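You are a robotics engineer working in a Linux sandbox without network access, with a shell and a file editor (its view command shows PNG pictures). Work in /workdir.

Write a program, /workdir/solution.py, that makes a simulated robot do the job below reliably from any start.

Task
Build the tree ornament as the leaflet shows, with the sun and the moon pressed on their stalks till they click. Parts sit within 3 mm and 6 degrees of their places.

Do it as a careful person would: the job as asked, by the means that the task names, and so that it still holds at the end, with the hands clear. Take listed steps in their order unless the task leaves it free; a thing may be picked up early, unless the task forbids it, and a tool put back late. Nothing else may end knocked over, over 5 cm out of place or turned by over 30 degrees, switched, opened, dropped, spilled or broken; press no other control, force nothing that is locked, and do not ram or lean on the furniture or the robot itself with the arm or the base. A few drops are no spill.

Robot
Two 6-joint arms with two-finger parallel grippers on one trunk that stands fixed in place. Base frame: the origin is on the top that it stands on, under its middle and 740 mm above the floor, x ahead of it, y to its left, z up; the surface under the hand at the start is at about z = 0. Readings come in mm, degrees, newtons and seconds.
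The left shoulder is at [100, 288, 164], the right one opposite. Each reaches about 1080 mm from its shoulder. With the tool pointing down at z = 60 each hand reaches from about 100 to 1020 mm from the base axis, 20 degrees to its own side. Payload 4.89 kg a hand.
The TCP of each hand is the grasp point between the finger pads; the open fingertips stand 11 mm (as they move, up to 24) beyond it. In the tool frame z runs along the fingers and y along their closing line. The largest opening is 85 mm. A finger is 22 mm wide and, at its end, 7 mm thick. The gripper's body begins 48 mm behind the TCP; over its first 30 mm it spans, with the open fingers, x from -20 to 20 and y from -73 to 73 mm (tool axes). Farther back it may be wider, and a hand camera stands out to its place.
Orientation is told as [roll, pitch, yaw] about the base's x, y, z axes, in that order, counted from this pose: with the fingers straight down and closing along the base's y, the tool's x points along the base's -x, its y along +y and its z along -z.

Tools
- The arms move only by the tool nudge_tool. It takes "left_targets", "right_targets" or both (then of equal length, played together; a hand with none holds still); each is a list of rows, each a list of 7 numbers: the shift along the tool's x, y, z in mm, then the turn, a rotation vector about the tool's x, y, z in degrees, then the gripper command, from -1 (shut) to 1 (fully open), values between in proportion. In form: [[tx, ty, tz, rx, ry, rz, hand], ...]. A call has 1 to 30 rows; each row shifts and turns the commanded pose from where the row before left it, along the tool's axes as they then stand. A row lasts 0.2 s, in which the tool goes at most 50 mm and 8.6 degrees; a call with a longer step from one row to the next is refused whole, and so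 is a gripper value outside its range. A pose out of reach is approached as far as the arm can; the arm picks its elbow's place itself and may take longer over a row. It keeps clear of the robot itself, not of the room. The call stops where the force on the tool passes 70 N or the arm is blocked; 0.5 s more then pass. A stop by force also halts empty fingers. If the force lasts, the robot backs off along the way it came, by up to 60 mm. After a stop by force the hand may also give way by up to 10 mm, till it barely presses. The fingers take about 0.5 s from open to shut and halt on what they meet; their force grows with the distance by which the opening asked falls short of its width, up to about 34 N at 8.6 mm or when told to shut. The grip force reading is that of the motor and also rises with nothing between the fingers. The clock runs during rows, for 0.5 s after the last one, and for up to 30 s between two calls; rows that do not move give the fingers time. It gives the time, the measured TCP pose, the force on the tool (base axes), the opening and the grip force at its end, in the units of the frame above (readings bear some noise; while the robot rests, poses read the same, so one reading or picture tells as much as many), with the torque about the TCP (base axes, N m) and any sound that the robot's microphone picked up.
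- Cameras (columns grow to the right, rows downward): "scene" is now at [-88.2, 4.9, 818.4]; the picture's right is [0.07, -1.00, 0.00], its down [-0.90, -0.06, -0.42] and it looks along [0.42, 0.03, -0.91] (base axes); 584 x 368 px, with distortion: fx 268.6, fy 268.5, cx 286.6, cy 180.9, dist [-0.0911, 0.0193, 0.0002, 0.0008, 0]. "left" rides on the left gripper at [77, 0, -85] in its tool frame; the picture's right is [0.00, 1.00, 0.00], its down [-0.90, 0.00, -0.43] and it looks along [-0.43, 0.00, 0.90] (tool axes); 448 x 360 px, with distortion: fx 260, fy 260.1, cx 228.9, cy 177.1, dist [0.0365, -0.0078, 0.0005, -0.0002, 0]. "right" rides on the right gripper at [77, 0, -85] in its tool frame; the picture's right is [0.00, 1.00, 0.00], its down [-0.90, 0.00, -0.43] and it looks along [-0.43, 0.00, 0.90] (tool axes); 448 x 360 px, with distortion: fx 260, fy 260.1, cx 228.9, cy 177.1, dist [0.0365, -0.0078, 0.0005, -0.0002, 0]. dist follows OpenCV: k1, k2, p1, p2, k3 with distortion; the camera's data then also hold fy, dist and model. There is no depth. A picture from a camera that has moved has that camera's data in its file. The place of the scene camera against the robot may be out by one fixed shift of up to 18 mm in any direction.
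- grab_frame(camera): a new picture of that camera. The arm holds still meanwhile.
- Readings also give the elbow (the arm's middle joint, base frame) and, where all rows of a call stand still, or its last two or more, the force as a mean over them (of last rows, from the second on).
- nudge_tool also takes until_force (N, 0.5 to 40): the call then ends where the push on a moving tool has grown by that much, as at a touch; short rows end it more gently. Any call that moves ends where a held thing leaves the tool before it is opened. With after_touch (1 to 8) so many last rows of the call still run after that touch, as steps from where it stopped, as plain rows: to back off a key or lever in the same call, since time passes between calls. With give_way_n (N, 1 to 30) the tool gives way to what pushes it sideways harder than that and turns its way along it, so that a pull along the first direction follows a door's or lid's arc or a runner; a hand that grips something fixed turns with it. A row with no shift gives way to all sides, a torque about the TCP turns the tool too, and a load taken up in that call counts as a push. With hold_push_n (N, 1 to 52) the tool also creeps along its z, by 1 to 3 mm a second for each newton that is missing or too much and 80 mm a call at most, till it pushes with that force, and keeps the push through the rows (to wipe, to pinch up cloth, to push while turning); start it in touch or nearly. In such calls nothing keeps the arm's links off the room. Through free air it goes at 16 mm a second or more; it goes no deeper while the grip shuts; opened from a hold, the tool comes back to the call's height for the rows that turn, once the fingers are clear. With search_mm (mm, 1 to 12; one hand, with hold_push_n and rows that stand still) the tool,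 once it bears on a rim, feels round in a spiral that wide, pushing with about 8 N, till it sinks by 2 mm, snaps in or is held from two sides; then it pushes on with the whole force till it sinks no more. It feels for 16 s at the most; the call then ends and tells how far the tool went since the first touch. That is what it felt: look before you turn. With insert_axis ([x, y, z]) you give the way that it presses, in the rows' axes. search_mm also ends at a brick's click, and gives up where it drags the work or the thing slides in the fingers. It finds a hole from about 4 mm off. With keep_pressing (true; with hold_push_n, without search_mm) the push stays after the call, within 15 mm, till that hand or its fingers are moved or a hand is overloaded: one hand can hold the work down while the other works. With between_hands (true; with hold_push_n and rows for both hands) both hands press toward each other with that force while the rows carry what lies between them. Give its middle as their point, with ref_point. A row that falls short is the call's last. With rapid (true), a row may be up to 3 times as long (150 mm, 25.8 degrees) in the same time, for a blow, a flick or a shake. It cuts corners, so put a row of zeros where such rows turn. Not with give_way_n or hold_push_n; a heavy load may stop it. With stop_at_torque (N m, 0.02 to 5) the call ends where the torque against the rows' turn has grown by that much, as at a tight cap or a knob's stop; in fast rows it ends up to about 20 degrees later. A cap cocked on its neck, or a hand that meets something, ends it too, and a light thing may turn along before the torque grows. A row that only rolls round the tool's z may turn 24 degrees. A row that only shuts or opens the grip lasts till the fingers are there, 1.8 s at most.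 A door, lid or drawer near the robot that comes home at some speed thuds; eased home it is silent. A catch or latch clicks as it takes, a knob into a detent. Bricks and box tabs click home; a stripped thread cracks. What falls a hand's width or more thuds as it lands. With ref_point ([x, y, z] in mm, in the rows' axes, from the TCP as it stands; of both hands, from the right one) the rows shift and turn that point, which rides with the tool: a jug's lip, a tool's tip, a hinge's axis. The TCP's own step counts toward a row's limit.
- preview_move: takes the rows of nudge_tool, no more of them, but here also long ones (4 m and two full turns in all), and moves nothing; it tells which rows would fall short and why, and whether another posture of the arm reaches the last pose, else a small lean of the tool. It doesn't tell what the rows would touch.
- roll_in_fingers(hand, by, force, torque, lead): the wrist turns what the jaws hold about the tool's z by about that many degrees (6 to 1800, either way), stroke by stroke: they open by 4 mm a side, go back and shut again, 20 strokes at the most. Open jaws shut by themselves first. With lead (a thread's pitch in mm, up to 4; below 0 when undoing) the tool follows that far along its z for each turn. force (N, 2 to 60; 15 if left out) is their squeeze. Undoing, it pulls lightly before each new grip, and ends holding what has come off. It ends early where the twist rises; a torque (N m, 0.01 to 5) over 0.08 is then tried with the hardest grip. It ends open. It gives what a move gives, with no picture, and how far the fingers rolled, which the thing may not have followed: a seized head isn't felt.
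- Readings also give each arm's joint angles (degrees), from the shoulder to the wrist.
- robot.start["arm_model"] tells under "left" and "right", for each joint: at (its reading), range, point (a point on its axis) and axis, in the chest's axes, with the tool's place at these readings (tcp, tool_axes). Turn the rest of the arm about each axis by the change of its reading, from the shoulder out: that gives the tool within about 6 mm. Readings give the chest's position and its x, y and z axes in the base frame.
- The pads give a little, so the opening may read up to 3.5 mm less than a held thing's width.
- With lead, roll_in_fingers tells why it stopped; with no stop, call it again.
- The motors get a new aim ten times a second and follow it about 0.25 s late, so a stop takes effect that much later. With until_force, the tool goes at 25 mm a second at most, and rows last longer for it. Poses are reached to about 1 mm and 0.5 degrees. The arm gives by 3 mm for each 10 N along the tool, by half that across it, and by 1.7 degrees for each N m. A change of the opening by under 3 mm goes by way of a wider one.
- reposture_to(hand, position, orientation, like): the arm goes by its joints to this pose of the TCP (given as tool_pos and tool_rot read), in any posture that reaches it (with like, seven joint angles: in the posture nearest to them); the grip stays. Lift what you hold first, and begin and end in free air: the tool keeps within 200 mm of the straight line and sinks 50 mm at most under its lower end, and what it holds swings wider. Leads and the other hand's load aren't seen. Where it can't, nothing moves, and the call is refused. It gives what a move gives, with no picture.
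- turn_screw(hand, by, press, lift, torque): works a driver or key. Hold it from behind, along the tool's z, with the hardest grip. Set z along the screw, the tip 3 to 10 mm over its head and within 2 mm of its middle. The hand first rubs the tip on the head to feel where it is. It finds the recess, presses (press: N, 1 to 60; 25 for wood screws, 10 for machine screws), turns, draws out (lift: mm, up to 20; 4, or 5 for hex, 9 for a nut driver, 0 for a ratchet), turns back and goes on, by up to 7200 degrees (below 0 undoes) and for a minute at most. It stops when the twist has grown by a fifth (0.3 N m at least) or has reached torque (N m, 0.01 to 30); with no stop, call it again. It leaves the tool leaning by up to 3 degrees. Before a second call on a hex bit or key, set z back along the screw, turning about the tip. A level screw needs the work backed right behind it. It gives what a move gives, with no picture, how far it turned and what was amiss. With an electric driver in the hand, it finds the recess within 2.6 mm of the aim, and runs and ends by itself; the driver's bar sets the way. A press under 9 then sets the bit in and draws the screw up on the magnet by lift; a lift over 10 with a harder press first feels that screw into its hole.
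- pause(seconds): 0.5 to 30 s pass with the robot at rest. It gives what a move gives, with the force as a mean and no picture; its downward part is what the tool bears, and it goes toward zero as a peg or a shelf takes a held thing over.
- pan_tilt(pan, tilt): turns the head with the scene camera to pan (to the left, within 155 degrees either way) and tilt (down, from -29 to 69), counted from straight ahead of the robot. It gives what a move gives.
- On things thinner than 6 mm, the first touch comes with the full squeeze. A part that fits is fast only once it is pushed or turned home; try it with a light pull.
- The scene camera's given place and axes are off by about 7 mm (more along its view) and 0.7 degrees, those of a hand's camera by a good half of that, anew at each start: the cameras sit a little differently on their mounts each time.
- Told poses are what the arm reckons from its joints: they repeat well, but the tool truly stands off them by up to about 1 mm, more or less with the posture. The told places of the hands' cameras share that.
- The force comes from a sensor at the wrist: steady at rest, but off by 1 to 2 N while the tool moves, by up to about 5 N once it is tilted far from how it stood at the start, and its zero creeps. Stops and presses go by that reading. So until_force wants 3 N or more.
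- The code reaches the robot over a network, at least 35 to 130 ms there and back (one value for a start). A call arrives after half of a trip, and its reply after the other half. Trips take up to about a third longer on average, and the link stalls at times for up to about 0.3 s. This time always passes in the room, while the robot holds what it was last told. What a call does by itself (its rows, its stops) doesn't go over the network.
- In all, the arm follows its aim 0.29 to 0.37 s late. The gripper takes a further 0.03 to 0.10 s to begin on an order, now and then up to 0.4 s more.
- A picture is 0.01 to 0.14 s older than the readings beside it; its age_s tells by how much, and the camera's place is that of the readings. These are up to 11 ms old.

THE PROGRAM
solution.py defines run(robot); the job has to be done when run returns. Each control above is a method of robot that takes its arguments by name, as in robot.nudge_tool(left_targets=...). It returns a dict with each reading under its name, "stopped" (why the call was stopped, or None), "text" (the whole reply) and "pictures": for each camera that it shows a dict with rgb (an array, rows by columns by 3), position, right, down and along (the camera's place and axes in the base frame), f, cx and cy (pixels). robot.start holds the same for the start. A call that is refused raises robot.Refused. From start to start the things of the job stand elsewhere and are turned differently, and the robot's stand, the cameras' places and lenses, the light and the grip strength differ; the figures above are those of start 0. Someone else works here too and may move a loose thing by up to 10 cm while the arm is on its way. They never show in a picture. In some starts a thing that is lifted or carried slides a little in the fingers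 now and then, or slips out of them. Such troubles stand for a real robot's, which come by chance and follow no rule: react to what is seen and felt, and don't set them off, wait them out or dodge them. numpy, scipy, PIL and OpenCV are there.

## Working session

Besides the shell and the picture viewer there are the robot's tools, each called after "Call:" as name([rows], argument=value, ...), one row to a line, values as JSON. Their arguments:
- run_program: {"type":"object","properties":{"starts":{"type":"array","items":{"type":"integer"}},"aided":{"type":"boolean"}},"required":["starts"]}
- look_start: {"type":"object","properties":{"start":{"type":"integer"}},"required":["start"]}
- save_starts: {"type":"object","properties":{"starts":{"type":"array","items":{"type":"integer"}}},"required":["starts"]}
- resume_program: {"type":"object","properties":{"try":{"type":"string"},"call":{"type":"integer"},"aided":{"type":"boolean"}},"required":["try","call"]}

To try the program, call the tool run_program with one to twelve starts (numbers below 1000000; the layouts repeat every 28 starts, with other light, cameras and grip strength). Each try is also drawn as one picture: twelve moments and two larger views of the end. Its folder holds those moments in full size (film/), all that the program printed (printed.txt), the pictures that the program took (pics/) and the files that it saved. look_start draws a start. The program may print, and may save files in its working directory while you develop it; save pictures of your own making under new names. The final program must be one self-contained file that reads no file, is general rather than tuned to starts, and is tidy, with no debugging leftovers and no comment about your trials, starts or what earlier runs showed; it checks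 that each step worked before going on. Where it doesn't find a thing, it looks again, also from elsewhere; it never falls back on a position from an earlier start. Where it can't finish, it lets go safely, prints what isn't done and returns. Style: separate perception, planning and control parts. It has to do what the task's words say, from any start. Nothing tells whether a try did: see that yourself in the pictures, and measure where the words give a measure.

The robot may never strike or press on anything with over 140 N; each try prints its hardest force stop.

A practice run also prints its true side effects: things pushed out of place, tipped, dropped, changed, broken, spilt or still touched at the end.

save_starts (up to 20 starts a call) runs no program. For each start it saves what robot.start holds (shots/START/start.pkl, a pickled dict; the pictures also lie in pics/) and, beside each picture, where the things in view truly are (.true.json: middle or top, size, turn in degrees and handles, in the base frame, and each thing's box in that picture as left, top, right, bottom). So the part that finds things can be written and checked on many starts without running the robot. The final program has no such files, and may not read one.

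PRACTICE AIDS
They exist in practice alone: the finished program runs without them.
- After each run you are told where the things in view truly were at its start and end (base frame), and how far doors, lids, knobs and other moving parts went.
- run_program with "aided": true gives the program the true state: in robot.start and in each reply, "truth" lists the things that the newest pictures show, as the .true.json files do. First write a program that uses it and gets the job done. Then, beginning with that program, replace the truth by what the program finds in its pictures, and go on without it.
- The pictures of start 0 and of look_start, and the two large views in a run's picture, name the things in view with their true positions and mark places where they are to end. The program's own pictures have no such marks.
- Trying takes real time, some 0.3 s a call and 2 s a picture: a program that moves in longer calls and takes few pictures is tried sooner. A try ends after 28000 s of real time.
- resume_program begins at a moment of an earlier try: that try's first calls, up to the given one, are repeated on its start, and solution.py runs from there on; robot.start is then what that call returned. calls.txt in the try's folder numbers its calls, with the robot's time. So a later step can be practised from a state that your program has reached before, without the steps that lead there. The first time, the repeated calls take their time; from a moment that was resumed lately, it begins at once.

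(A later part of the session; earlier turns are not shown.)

```bash
cd /workdir && cat src/e_planning.py src/f_control.py; cat dev/build.sh
```

```text
# ======================================================================================
# Planning
# ======================================================================================

REST = np.array([-8.0, -15, 95, 80, 90, 0])     # joint angles that keep an arm out of the way
ALOFT = np.array([60.0, -25, 75, 50, 90, 0])    # the same with its shoulder drawn back from the table
FREE_GAP, WORK_GAP, TOUCH_GAP = 12.0, 1.5, 0.2  # the room kept on the way, at a part, and at a fallen part
HOVER = 28.0                                    # how high over its seat's rim a part waits
RUN_UP = 15.0                                   # how much higher the empty fingers wait
FINGER_ROOM = 8.0                               # how much wider than a part the fingers open
MEETING_PLACE = np.array([330.0, 0, 380])       # where one hand shows a part to the other
BACK_OFF = shift(-35 * Z)                       # how a hand leaves a part that the other has taken
ATTITUDES = leaning(ALL_ROUND, range(-96, 97, 12))


def tilt(tools):
    return angle_between(z_axis(tools), -Z)


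def drawn_back(tools, distance):
    """Tool poses moved upward, but square to the closing line, so that open fingers pass a part."""
    closing = tools[..., :3, 1]
    return shift(distance * unit(Z - closing[..., 2:] * closing)) @ tools


def working_gripper(width):
    """Spheres that cover the gripper as it shuts on a part or lets it go."""
    return np.unique(np.vstack([gripper_spheres(width + room) for room in (0, FINGER_ROOM)]), axis=0)


@dataclass
class Grasp:
    tool: np.ndarray
    width: float        # of the part between the fingers
    rise: float         # how far the tool is drawn back with it
    crosswise: bool


class Planner:
    """Chooses poses and ways for one arm among solids, while the other arm stands still."""
    SELF_GAP = 25.0         # the robot lets no arm come nearer to itself
    TRAVEL_COSTS = np.array([0.12, 0.03, 0.03, 0.05, 0.05, 0.04])       # for each degree of each joint

    def __init__(self, kinematics, joints, solids, other_arm, bias):
        self.kinematics, self.joints, self.solids = kinematics, joints, solids + MAST
        self.bias = bias        # a cost for turning the hand's camera that way; it also shifts a display
        self.other_arm = other_arm.copy()
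        self.other_arm[other_arm[:, 3] < 13, 3] -= self.SELF_GAP - 2        # but its fingers may be neared

    def room(self, joints, carried):
        """The least gap that the arm and what it carries leave, in each posture."""
        spheres = self.kinematics.spheres(joints, carried)[:, sum(Kinematics.SPHERES[:2]):]
        centres, radii = spheres[..., :3], spheres[..., 3]
        links = self.kinematics.forward(joints)[1]
        wrist_and_hand = spheres[:, -len(carried) - sum(Kinematics.SPHERES[6:]):]
        own = [gap_to_capsules(wrist_and_hand, *link) for link in links[:4]]
        forearm = gap_to_capsules(spheres[:, -len(carried):], *links[5])
        distances, nearest = KDTree(self.other_arm[:, :3]).query(centres, k=3)
        other = (distances - self.other_arm[nearest, 3] - radii[..., None]).min(axis=(1, 2))
        keels = 10 * gap_to(self.solids, self.kinematics.keels(joints), 0)      # they run true and need little room
        itself = np.min([*own, other], axis=0) - self.SELF_GAP
        return np.min([gap_to(self.solids, centres, radii), keels, itself, forearm], axis=0)

    def price(self, tools, costs, carried, gap, rise=0.0):
        """Costs of tool poses with travel and tightness added. A cost is infinite where the tool
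        lacks the gap as it is drawn back by the rise, or where cheaper poses will do."""
        joints, allowed = self.kinematics.inverse(tools)
        costs = costs + np.abs(joints - self.joints) @ self.TRAVEL_COSTS + tools[:, :3, 0] @ self.bias
        costs[~allowed] = np.inf
        order = np.argsort(costs)[:np.isfinite(costs).sum()]
        prices = np.full(len(tools), np.inf)
        for first in range(0, len(order), 200):
            live = order[first:first + 200]
            least = np.full(len(live), np.inf)
            for height in np.linspace(0, rise, 1 + int(np.ceil(rise / 14))):
                joints, allowed = self.kinematics.inverse(drawn_back(tools[live], height))
                least = np.minimum(least, self.room(joints, carried) * allowed)
                live, least = live[least >= gap], least[least >= gap]
            prices[live] = costs[live] + 30 * gap / least
            if np.isfinite(prices).sum() >= 10:
                break
        return prices

    def cheapest(self, tools, costs, carried, gap, rise=0.0):
        costs = self.price(tools, costs, carried, gap, rise)
        if np.isinf(costs.min()):
            raise Setback("there is no room for the hand")
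        return tools[costs.argmin()]

    @staticmethod
    def _facing(points, axis, targets, directions, attitudes=ATTITUDES):
        """Tool poses that bring points of the tool frame to targets, and by how many degrees an
        axis of that frame then misses the nearest of the directions."""
        tools = np.reshape(shift(targets)[..., None, :, :] @ attitudes @ shift(-points)[..., None, :, :], (-1, 4, 4))
        return tools, angle_between(tools[:, None, :3, :3] @ axis, directions).min(axis=1)

    def viewpoint(self, points, directions, distance, carried, screens):
        """A tool pose whose camera sees the points from about that far off, in one of the directions."""
        distances = distance + np.array([0, 50, 110])
        tools, misses = self._facing(CAMERA_PLACE + np.outer(distances, CLEAR_SIGHT), -CLEAR_SIGHT,
                                     points.mean(axis=0), directions)
        unseen = hidden(screens, apply(tools, [CAMERA_PLACE]), points).mean(axis=1)
        costs = misses + 0.1 * tilt(tools) + 0.2 * np.repeat(distances, len(ATTITUDES)) + 80 * unseen
        lowest = np.min(apply(tools, carried[:, :3])[..., 2] - carried[:, 3], axis=1)
        return self.cheapest(tools, np.where((misses < 75) & (lowest > 65), costs, np.inf), carried, FREE_GAP)

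    def display(self, shape, grip, carried):
        """A tool pose that shows a held part to the other hand, and the direction to see it from:
        a ball from below the fingertips, any other part from the side."""
        across = self.kinematics.side * Y
        middle, where = apply(grip, [shape.middle]), MEETING_PLACE - 40 * across + 3 * self.bias
        if isinstance(shape, Ball):
            sideways = np.vstack([ATTITUDES @ turn(Z, spin) for spin in (90, -90)])
            tools, misses = self._facing(middle, Z, where, across, sideways)
            tool = self.cheapest(tools, misses - tilt(tools) / 4, carried, FREE_GAP)
            return tool, z_axis(tool)
        tools, misses = self._facing(middle, Y, where, np.array([across, -across]))
        return self.cheapest(tools, misses + 0.3 * tilt(tools), carried, FREE_GAP), across

    def offering(self, grip, carried):
        """A tool pose that holds a part crosswise and about upright, for the other hand to take."""
        tools = raised(shift(MEETING_PLACE), -110) @ turn(Z, ALL_ROUND) @ inv(grip)
        tools = np.vstack([tools @ turn(Z, spin) for spin in (0, -12, 12)])
        costs = angle_between(z_axis(tools), X + self.kinematics.side * Y) + angle_between(z_axis(tools @ grip), Z)
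        can_back_off = self.kinematics.inverse(tools @ BACK_OFF)[1]
        return self.cheapest(tools, np.where(can_back_off, costs, np.inf), carried, FREE_GAP)

    def placement(self, shape, grip, width, seats):
        """The best tool pose that holds a part in a seat (or in one of several), or None."""
        tools = np.reshape(seats[..., None, :, :] @ turn(Z, shape.turns) @ inv(grip), (-1, 4, 4))
        costs = np.where(tilt(tools) < 45, tilt(tools), np.inf)
        costs = self.price(tools, costs, working_gripper(width), WORK_GAP, shape.depth + HOVER)
        return tools[costs.argmin()] if np.isfinite(costs).any() else None

    def grasp(self, shape, pose, seat, rise):
        """The best way to take a part, or None. One that can also seat it comes first."""
        for kind, (width, tips) in enumerate(shape.grasps(pose)):
            tools = tips[(tilt(tips) < 70) & (np.abs(tips[:, 2, 1]) < 0.65)] @ shift(-fingertip(width) * Z)
            aside, _, beyond = apply(inv(tools) @ pose, [shape.middle])[:, 0].T
            costs = angle_between(z_axis(tools), -z_axis(pose)) + 0.3 * tilt(tools) + 2 * beyond + np.abs(aside)
            costs = self.price(tools, costs, working_gripper(width), TOUCH_GAP if kind else WORK_GAP, rise + RUN_UP)
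            ranked = tools[np.argsort(costs)[:min(20, np.isfinite(costs).sum())]]
            if len(ranked):
                seating = (tool for tool in ranked if self.placement(shape, inv(tool) @ pose, width, seat) is not None)
                return Grasp(next(seating, ranked[0]), width, rise, crosswise=kind > 0)
        return None

    def set_down(self, ball, grip, spots):
        """A tool pose that sets a ball on one of the spots with its flat as far down as may be."""
        tools, leans = self._facing(place(grip), z_axis(grip), spots, Z)
        heights = ball.radius * np.cos(np.maximum(np.arccos(ball.flat / ball.radius) - np.radians(leans), 0))
        crowding = 1500 / np.maximum(gap_to(self.solids, spots[:, None] + 70 * Z, 0), 1)
        costs = leans + np.repeat(crowding, len(ATTITUDES))
        costs[(tilt(tools) > 65) | (leans > angle_between(z_axis(grip), -Z) + 1)] = np.inf
        return self.cheapest(raised(tools, heights[:, None]), costs, working_gripper(ball.width), WORK_GAP, HOVER)

    def route(self, tool, carried):
        """Tool poses, one for each row, that lead round all obstacles to a pose."""
        ends = np.vstack([self.joints, self.kinematics.inverse(tool)[0]])
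        stops = self._stops(ends)
        nodes = np.vstack([ends, stops[self.room(stops, carried) > FREE_GAP / 3]])
        for gap in (FREE_GAP, FREE_GAP / 3):
            legs = self._shortest_way(nodes, carried, gap)
            if legs:
                return self._paced(*map(np.concatenate, zip(*legs)))
        raise Setback("there is no clear way for the arm")

    def _stops(self, ends):
        """Postures that a way may pass: above and round both ends, and high over the table."""
        offsets = np.vstack([np.outer((30, 70, 130, 200, 300), Z), 120 * bearing(np.arange(0, 360, 72), 50)])
        beside, allowed = self.kinematics.inverse(shift(offsets)[:, None] @ self.kinematics.forward(ends)[0])
        high = np.array([[pan, *REST[1:5], spin] for pan in (*ends[:, 0], 15) for spin in ends[:, 5]])
        rocked = [high[:4] + (0, lift, -lift, 0, 0, 0) for lift in (14, -27)]       # these lift the keels
        return np.vstack([beside[allowed], high, *rocked, (ends + high[[0, 3]]) / 2])

    def _shortest_way(self, nodes, carried, gap):
        """Postures and gaps along each leg from the first node to the second, or None. A leg is
        checked only when the shortest way wants it; next to a tight end it may be tight too."""
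        hands = apply(self.kinematics.forward(nodes)[0], [0 * Z, -Kinematics.HAND * Z])
        lengths = norm(hands[:, None] - hands, axis=-1).max(axis=-1) + norm(nodes[:, None] - nodes, axis=-1) / 2 + 20
        end_gaps, legs = np.clip(self.room(nodes[:2], carried), (-np.inf, 0), WORK_GAP) - 1, {}
        while len(legs) < 250:
            totals, previous = dijkstra(lengths, indices=0, return_predecessors=True)
            if np.isinf(totals[1]):
                break
            way = [(previous[1], 1)]
            while way[0][0] != 0:
                way.insert(0, (previous[way[0][0]], way[0][0]))
            if all(leg in legs for leg in way):
                return [legs[leg] for leg in way]
            a, b = next(leg for leg in way if leg not in legs)
            joints = np.linspace(nodes[a], nodes[b], 2 + int(lengths[a, b] / 6))
            legs[a, b] = joints, self.room(joints, carried)
            near_ends = np.min(end_gaps + norm(joints[:, None] - nodes[:2], axis=-1) / 2, axis=1)
            if np.any(legs[a, b][1] < np.minimum(gap, near_ends)):
                lengths[a, b] = lengths[b, a] = np.inf
        return None

    def _paced(self, joints, gaps):
        """Rows along a way: short where it is tight and toward the end, since the arm lags."""
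        tools = self.kinematics.forward(joints)[0]
        moved = norm(np.diff(apply(tools, [0 * Z, 100 * Z, CAMERA_PLACE]), axis=0), axis=-1).max(axis=1)
        turned = norm(rotation_vector(inv(tools[:-1]) @ tools[1:]), axis=1)
        to_go = np.cumsum(moved[::-1])[::-1]
        strides = np.minimum(np.clip(1.5 * gaps[1:], 10, 46), 6 + 0.7 * to_go)
        clock = np.r_[0, np.cumsum(np.maximum(moved / strides, turned / 8.3))]
        ticks = np.linspace(0, clock[-1], 2 + int(clock[-1]))[1:]
        return self.kinematics.forward(np.transpose([np.interp(ticks, clock, angles) for angles in joints.T]))[0]


# ======================================================================================
# Control
# ======================================================================================

class Arm:
    """Moves one arm and its gripper, and keeps track of the part that it holds."""
    MOST_ROWS = 30

    def __init__(self, robot, hand):
        self.robot, self.hand = robot, hand
        self.kinematics = Kinematics(hand, robot.start)
        self.load = None            # the part in the fingers
        self.grip = None            # its pose in the tool frame
        self.load_width = 0.0
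        self.sure_of_grip = False
        self._read(robot.start)
        self.asked_opening = min(self.opening, WIDE_OPEN)

    def _read(self, reply):
        roll, pitch, yaw = reply[f"{self.hand}_tool_rot"]
        turned = turn(Z, yaw) @ turn(Y, pitch) @ turn(X, roll)
        self.pose = shift(reply[f"{self.hand}_tool_pos"]) @ turned @ POINTING_DOWN
        self.joints = self.kinematics.inverse(self.pose)[0][0]
        self.opening = reply[f"{self.hand}_opening"]

    def carried(self):
        """Spheres in the tool frame that cover the gripper and its load, even if that slides a little."""
        if not self.load:
            return gripper_spheres(self.asked_opening)
        centres, radii = np.hsplit(self.load.shape.spheres, [3])
        load = [np.c_[apply(self.grip, centres) + slide * Z, radii] for slide in (0, 15)]
        return np.vstack([gripper_spheres(self.load_width), *load])

    def holds_crosswise(self):
        return not isinstance(self.load.shape, Ball) and angle_between(z_axis(self.grip), -Z) > 55

    def spheres(self, joints=None):
        """Spheres that cover the arm and its gripper, as it stands or in another posture."""
        return self.kinematics.spheres(self.joints if joints is None else joints, gripper_spheres(self.opening))[0]

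    def follow(self, poses, **options):
        """Goes through tool poses, one in each row. Returns why it stopped early, or None."""
        steps = inv([self.pose, *poses[:-1]]) @ poses
        command = np.full(len(steps), 2 * self.asked_opening / WIDE_OPEN - 1)
        rows = np.c_[place(steps), rotation_vector(steps), command].tolist()
        for first in range(0, len(rows), self.MOST_ROWS):
            reply = self.robot.nudge_tool(**{f"{self.hand}_targets": rows[first:first + self.MOST_ROWS]}, **options)
            self._read(reply)
            if self.load:
                self._watch_load(reply)
            if reply["stopped"]:
                return reply["stopped"]
            if "out of reach" in reply["text"]:
                raise Setback(f"the {self.hand} arm cannot reach")
        return None

    def _watch_load(self, reply):
        part = self.load
        part.pose = self.pose @ self.grip
        part.clicked |= "snap" in reply["text"]
        if self.opening < self.load_width - 4.5:
            self.load, part.pose, part.last_place = None, None, place(self.pose)
            self.draw_back(max(BASE_TOP + HOVER + 2 * part.shape.middle[2] - part.last_place[2], 0))    # it may stand
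            raise Setback(f"the {part.name} slipped out of the fingers")

    def line(self, goal, stride, **options):
        """Goes straight to a tool pose in rows of about that length."""
        step = inv(self.pose) @ goal
        count = 1 + int(max(norm(place(step)) / stride, norm(rotation_vector(step)) / 4))
        shares = np.arange(1, count + 1) / count
        return self.follow(self.pose @ shift(np.outer(shares, place(step))) @ turn(rotation_vector(step), shares),
                           **options)

    def draw_back(self, distance):
        self.line(drawn_back(self.pose, distance), 8)

    def feel_for_hole(self, force):
        """Presses straight down and feels round till the held part sinks."""
        self.follow([self.pose] * 2, hold_push_n=force, search_mm=3, insert_axis=(-Z @ self.pose[:3, :3]).tolist())

    def release(self):
        self.load, self.asked_opening = None, self.load_width + FINGER_ROOM
        self.follow([self.pose])

    def lower_and_release(self, farthest):
        """Goes down till the load touches something, lets it go and draws back."""
        self.line(drawn_back(self.pose, -farthest), 3, until_force=4)
        self.release()
        self.draw_back(45)

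    def shut_on(self, part, grasp):
        self.load_width, self.asked_opening = grasp.width, 0.0
        self.follow([self.pose] * 2)
        if not -4.0 < self.opening - self.load_width < 2.0:
            self.release()
            raise Setback(f"the fingers did not shut on the {part.name}")
        self.load, self.grip, part.stands_in = part, inv(grasp.tool) @ part.pose, None


class Rig:
    """Both arms and the cameras. One arm moves at a time."""

    def __init__(self, robot, world):
        self.robot, self.world = robot, world
        self.arms = [Arm(robot, hand) for hand in HANDS]
        self.mounts = {camera: np.eye(4) for camera in ("scene", *HANDS)}
        self.bias = np.zeros(3)     # makes the plans of a new attempt differ from the last

    def other(self, arm):
        return self.arms[1 - self.arms.index(arm)]

    def nearest_arm(self, point):
        return min(self.arms, key=lambda arm: norm(arm.kinematics.shoulder - point))

    def planner(self, arm, *without, other_at=None):
        solids = self.world.solids(arm.load, *without)
        return Planner(arm.kinematics, arm.joints, solids, self.other(arm).spheres(other_at), self.bias)

    def travel(self, arm, tool):
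        if arm.follow(self.planner(arm).route(tool, arm.carried())):
            raise Setback(f"the {arm.hand} arm was stopped on its way")

    def park(self, arm, posture=REST):
        if np.abs(arm.joints - posture)[:5].max() > 3:
            self.travel(arm, arm.kinematics.forward(posture)[0][0])

    def give_room(self, arm, posture=REST):
        self.park(self.other(arm), posture)

    def view(self, camera):
        picture = self.robot.grab_frame(camera=camera)["pictures"][camera]
        return View(picture, self.mounts[camera], np.vstack([arm.spheres() for arm in self.arms]))

    def look(self, arm, points, directions, distance, subject=None):
        """Takes a hand's camera to see points from about that far off, in one of the directions."""
        carried = arm.carried() if arm.load else np.vstack([arm.carried(), gripper_spheres(WIDE_OPEN)])
        screens = self.world.solids(subject, arm.load) + MAST
        self.travel(arm, self.planner(arm).viewpoint(points, directions, distance, carried, screens))
        if not arm.load:
            arm.asked_opening = WIDE_OPEN
        arm.follow([arm.pose])
        return self.view(arm.hand)

    def look_round(self, arm, points, directions, distance, count, spacing, subject):
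        """Views of points from up to so many of the directions, that many degrees apart."""
        views = []
        while len(views) < count and len(directions):
            views.append(self.look(arm, points, directions, distance, subject))
            angles = angle_between(directions, views[-1].eye - points.mean(axis=0))
            directions = directions[angles > max(spacing, angles.min())]
        return views
#!/bin/bash
cd /workdir; python - "$@" <<'P'
import glob,sys
s='\n\n\n'.join(open(f).read().strip('\n') for f in sorted(glob.glob('src/*.py')))+'\n'
if sys.argv[1:]!=['final']: s+=open('dev/wrap.py').read()+''.join(open(f).read() for f in sys.argv[1:])
compile(s,'x','exec'); open('solution.py','w').write(s); print(s.count('\n'),'lines')
P
```

```bash
cd /workdir && cat dev/lg.sh; dev/lg.sh 022_start80 88 96 220; echo; dev/lg.sh 022_start80 271 278 220; echo; dev/lg.sh 022_start102 42 52 220; echo; dev/lg.sh 022_start104 143 160 220
```

```text
#!/bin/bash
# lg.sh run from to
awk -v a=$2 -v b=$3 '$1>=a && $1<=b' /workdir/runs/$1/log.txt | grep -v "look_round\|park.travel\|\.look" | sed 's/hardest press.*//; s/  */ /g; s/deliver\.//; s/mount\.//; s/stopped in row//' | cut -c1-${4:-200}
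91 153s FIT MOON [21, 22, 23] agree 0.78 moved [-1.9 2.3 -0.9] [0. 0. 0.]
91 153s SEEN moon [ 246.1 -349.7 26.2] tilt 0.0
91 153s SOCKET None
92 156s r pick.take.travel [ 250.8 -366.2 89.1] F [-0.6 -0.8 0. ] op 36.3 0.0 right hand out of reach, approached as far as the arm can: row 7 (row 7: the arm would meet the robot's body; short by 2.0 mm and 8.0 degrees)
92 156s PRINT Trying again: the right arm cannot reach.
95 160s SPOT MOON 24 [ 246. -350. 26.]

271 484s r insert.push_home.line [317.6 65.4 156.3] F [ 0.6 -0.1 0.6] op 5.9 34.2 left resin half [317.7 65.6 96. ] tilt 0.2  28 TOUCH
272 485s r insert.release [317.6 65.4 156.3] F [ 0.4 -0.1 0.2] op 13.9 0.1 
273 486s r insert.line [316.7 64.9 216.2] F [ 0.2 -0.2 -0.8] op 13.9 0.2 
274 490s PRINT Trying again: the right arm cannot reach.

42 73s l insert.line [328.1 -28.6 150.7] F [ 0.1 -0.5 0. ] op 11.9 22.7 short stalk [328.3 -28.6 121.9] tilt 0.4 
43 73s FIT Base [12] agree 0.93 moved [-0.2 -0.4 -0.2] [ 0. -0. -0.]
43 73s SEEN ornament base [287.8 18.7 29.2] tilt 0.2
44 75s l insert.push_home.line [327.9 -28.7 134. ] F [ 0.6 -0.3 0.4] op 11.9 22.7 short stalk [328.1 -28.9 105.2] tilt 0.5 
45 77s l insert.push_home.line [328.2 -28.8 120.9] F [1. 0.2 0.1] op 11.9 22.2 short stalk [328.4 -29. 92.1] tilt 0.5  7 TOUCH
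46 94s l insert.push_home.feel_for_hole [330.3 -28.5 119.1] F [0.8 0.9 7.9] op 11.6 22.9 short stalk [330.4 -28.6 90.3] tilt 0.4 the left tool went since the first touch: [2.3, 0.1, -1.8]
47 96s l insert.line [327.6 -29.1 146.9] F [-0.2 -0.5 0. ] op 11.6 23.0 short stalk [327.6 -29.3 118.1] tilt 0.3 
47 96s PRINT Trying again: the short stalk did not go into its seat.
48 98s l inspect_grip.travel [328.7 53.6 408.8] F [ 0.5 -0.9 -0.3] op 11.6 22.1 short stalk [328.6 53.6 380. ] tilt 0.2 

143 279s l insert.line [276.2 66.8 230.7] F [ 0.6 -0.5 0.2] op 37.2 31.3 sun [277.5 68.7 213.6] tilt 0.1 
144 279s FIT Base [36] agree 0.99 moved [-0.5 0.3 0.7] [-0. 0. -0.1]
144 279s SEEN ornament base [236.7 20.9 28.3] tilt 0.0
145 281s l insert.push_home.line [275. 66.5 216. ] F [ 0.4 -0.3 0.4] op 37.2 30.8 sun [276.5 68.4 198.9] tilt 0.4 
146 284s l insert.push_home.line [275.3 66.2 195.6] F [ 0.8 -0.1 2. ] op 37.2 30.6 sun [276.6 68.1 178.5] tilt 0.2  10 TOUCH
147 285s l insert.push_home.line [276.3 65.4 194.8] F [-0.2 -0.4 20.1] op 37.2 30.9 sun [277.7 67.2 177.7] tilt 0.3 
148 287s l insert.line [274.7 68.5 224. ] F [ 0. 0.1 -0.8] op 37.2 30.3 sun [276. 70.5 206.9] tilt 0.3 
148 287s PRINT Trying again: the sun did not click.
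149 292s l inspect_grip.travel [349.9 52.7 386.9] F [-4.2 -0.2 -5.8] op 37.2 30.8 sun [344.3 37.2 381.7] tilt 67.1 
156 310s FIT SUN [37, 38] agree 0.90 moved [ 0.1 -3.2 -1.6] [-0. 0. 0.]
156 310s FIT SUN [37, 38] agree 0.89 moved [ 1. 0.2 -0.5] [-0. 0. 0.]
156 310s FIT SUN [37, 38] agree 0.90 moved [1.9 3.6 0.7] [-0. 0. 0.]
156 310s FIT SUN [37, 38] agree 0.89 moved [2.9 7. 1.8] [-0. 0. 0.]
156 310s FIT SUN [37, 38] agree 0.89 moved [ 3.8 10.5 3. ] [-0. 0. 0.]
156 310s FIT SUN [37, 38] agree 0.39 moved [1.2 9.3 2.3] [-0. 0. 0.]
156 310s FIT SUN [37, 38] agree 0.23 moved [-2.9 4.9 -0.5] [-0. 0. 0.]
156 310s FIT SUN [37, 38] agree 0.25 moved [-5. 4.3 4.6] [-0. 0. 0.]
156 310s FIT SUN [37, 38] agree 0.23 moved [-4.2 -3.2 3.1] [-0. 0. 0.]
156 310s FIT SUN [37, 38] agree 0.22 moved [-1.7 -1.7 4. ] [-0. 0. 0.]
156 310s FIT SUN [37, 38] agree 0.89 moved [ 0.1 -3.4 -1.7] [-0. 0. 0.]
156 310s FIT SUN [37, 38] agree 0.89 moved [ 1. 0.2 -0.5] [-0. 0. 0.]
156 310s FIT SUN [37, 38] agree 0.89 moved [2. 3.8 0.7] [-0. 0. 0.]
156 310s FIT SUN [37, 38] agree 0.89 moved [3. 7.5 2. ] [-0. 0. 0.]
156 310s FIT SUN [37, 38] agree 0.90 moved [ 4. 11.1 3.2] [-0. 0. 0.]
156 310s FIT SUN [37, 38] agree 0.89 moved [ 5. 14.8 4.4] [-0. 0. 0.]
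156 310s FIT SUN [37, 38] agree 0.89 moved [ 5.9 18.4 5.6] [-0. 0. 0.]
156 310s FIT SUN [37, 38] agree 0.38 moved [-16.2 3.1 -0.9] [-0. 0. 0.]
156 310s FIT SUN [37, 38] agree 0.33 moved [-15.9 6.7 4.5] [-0. 0. 0.]
156 310s FIT SUN [37, 38] agree 0.35 moved [-16.1 8.8 1.3] [-0. 0. 0.]
156 310s FIT SUN [37, 38] agree 0.89 moved [ 0.1 -3.5 -1.7] [-0. 0. 0.]
156 310s FIT SUN [37, 38] agree 0.89 moved [ 1. 0.2 -0.5] [-0. 0. 0.]
156 310s FIT SUN [37, 38] agree 0.89 moved [2. 3.9 0.7] [-0. 0. 0.]
156 310s FIT SUN [37, 38] agree 0.90 moved [3. 7.6 2. ] [-0. 0. 0.]
156 310s FIT SUN [37, 38] agree 0.89 moved [ 4. 11.2 3.2] [-0. 0. 0.]
156 310s FIT SUN [37, 38] agree 0.89 moved [ 5. 14.9 4.5] [-0. 0. 0.]
156 310s FIT SUN [37, 38] agree 0.89 moved [ 6. 18.5 5.7] [-0. 0. 0.]
156 310s FIT SUN [37, 38] agree 0.89 moved [ 7. 22.2 6.9] [-0. 0. 0.]
156 310s FIT SUN [37, 38] agree 0.89 moved [ 7.9 25.9 8.2] [-0. 0. 0.]
156 310s FIT SUN [37, 38] agree 0.89 moved [ 8.9 29.6 9.4] [-0. 0. 0.]
156 310s SEEN sun [345.4 37.6 381.4] tilt 67.1
156 310s SOCKET 70
157 316s l insert.travel [276.1 70.7 231.5] F [ 0.3 0.2 -0.7] op 37.2 30.5 sun [276.1 69.4 214.8] tilt 0.2 
158 317s l insert.line [277.1 70.7 231.4] F [ 0.3 0. -1.4] op 37.2 30.8 sun [277.3 69.4 214.7] tilt 0.3 
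159 317s FIT Base [39] agree 0.92 moved [ 0.1 -0.2 -0.6] [-0. -0. -0.]
159 317s SEEN ornament base [236.8 20.7 27.6] tilt 0.1
160 319s l insert.push_home.line [276.6 69.6 214.3] F [ 0.2 0.1 -0.5] op 37.2 30.5 sun [276.6 68.3 197.6] tilt 0.2 
```

```bash
cd /workdir && dev/lg.sh 022_start104 134 142 200; dev/lg.sh 022_start104 161 168 200 | grep -v FIT; echo; grep -n "^274" runs/022_start80/log.txt | cut -c1-400; grep -n "^12[0-3] " runs/022_start103/log.txt | cut -c1-300 | grep -v FIT; tail -30 runs/022_start104/printed.txt | cut -c1-200
```

```text
135 264s FIT SUN [32, 33, 34] agree 0.87 moved [ 1.1 -0.6 -0.6] [0. 0. 0.]
135 264s SEEN sun [ 72.1 175.4 18.4] tilt 0.0
135 264s SOCKET None
136 267s l pick.take.travel [ 70.1 169. 92.9] F [ 0.1 -0.9 -0.4] op 46.4 0.0 
137 267s FIT SUN [35] agree 0.67 moved [ 0.1 0.2 -0.9] [-0. -0. 0.]
138 270s l pick.take.line [ 69.6 173.4 47.2] F [ 0.4 -1.1 0.4] op 46.4 0.0 
139 271s l pick.take.line [ 70.7 173.4 36. ] F [ 1. -0.5 0.7] op 46.4 0.1 
140 273s l pick.take.shut_on [ 70.6 173.4 36. ] F [ 1.1 -0.3 0.9] op 37.2 30.6 
141 275s l take.draw_back.line [ 70.7 169.8 78.6] F [ 0.3 0.1 -1. ] op 37.2 31.0 sun [ 72.4 171.4 61.5] tilt 0.4 
142 278s l insert.travel [274.9 65.7 232. ] F [-0.1 -0.6 0. ] op 37.2 30.6 sun [276.2 67.6 214.9] tilt 0.1 
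161 322s l insert.push_home.line [276.8 68.7 195.3] F [ 0. -0.6 0.7] op 37.2 30.6 sun [276.9 67.4 178.6] tilt 0.2 heard: snap  10 TOUCH
162 323s l insert.release [276.9 69.5 195.3] F [ 0.1 -0.1 -0.9] op 45.6 0.2 
163 325s l insert.line [278.4 71.6 255.4] F [ 0.6 -0.2 -1.5] op 45.6 0.2 

306:274 490s r look_round.look.travel [326.3 159.5 139. ] F [ 3.1  0.5 -2.2] op 13.9 0.1  right hand out of reach, approached as far as the arm can: row 12 (row 12: the arm would meet the other arm; short by 4.0 mm and 3.0 degrees)
307:274 490s PRINT Trying again: the right arm cannot reach.
138:120 227s l pick.take.travel [ 156.3 -327.4   88. ] F [-0.4 -0.6  1.3] op 36.0 0.1  
140:122 229s l pick.take.line [ 154.4 -326.8   67.4] F [ 0.1 -0.7  1. ] op 36.0 0.0  left hand out of reach, approached as far as the arm can: row 4 (row 4: the arm would meet the robot's body; short by 8.0 mm and 0.0 degrees)
141:123 231s l take.draw_back.line [ 157.9 -327.9  110. ] F [ 0.2 -1.   0.6] op 36.0 0.0  
142:123 231s PRINT Trying again: the left arm cannot reach.
Trying again: the sun did not click.
Trying again: the left resin half slipped out of the fingers.
The ornament is built.
```

```bash
cd /workdir && dev/build.sh final && cp solution.py solution_final_a.py && python -m pyflakes solution.py 2>&1 | head; grep -n -i "open(\|trial\b\|start [0-9]\|debug\|earlier\|truth" solution.py; tail -15 solution.py
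```

```text
1664 lines
python3.13: No module named pyflakes
                    arm.lower_and_release(place(arm.pose)[2])
                self.rig.park(arm)


def run(robot):
    builder = Builder(robot)
    world = builder.world
    try:
        for part in world.parts:
            builder.mount(part)
    except Setback as setback:
        print(f"Giving up: {setback}.")
    builder.clear_hands()
    missing = [part.name for part in world.parts if part.stands_in is not world.base]
    print(f"Not done: {', '.join(missing)}." if missing else "The ornament is built.")
```

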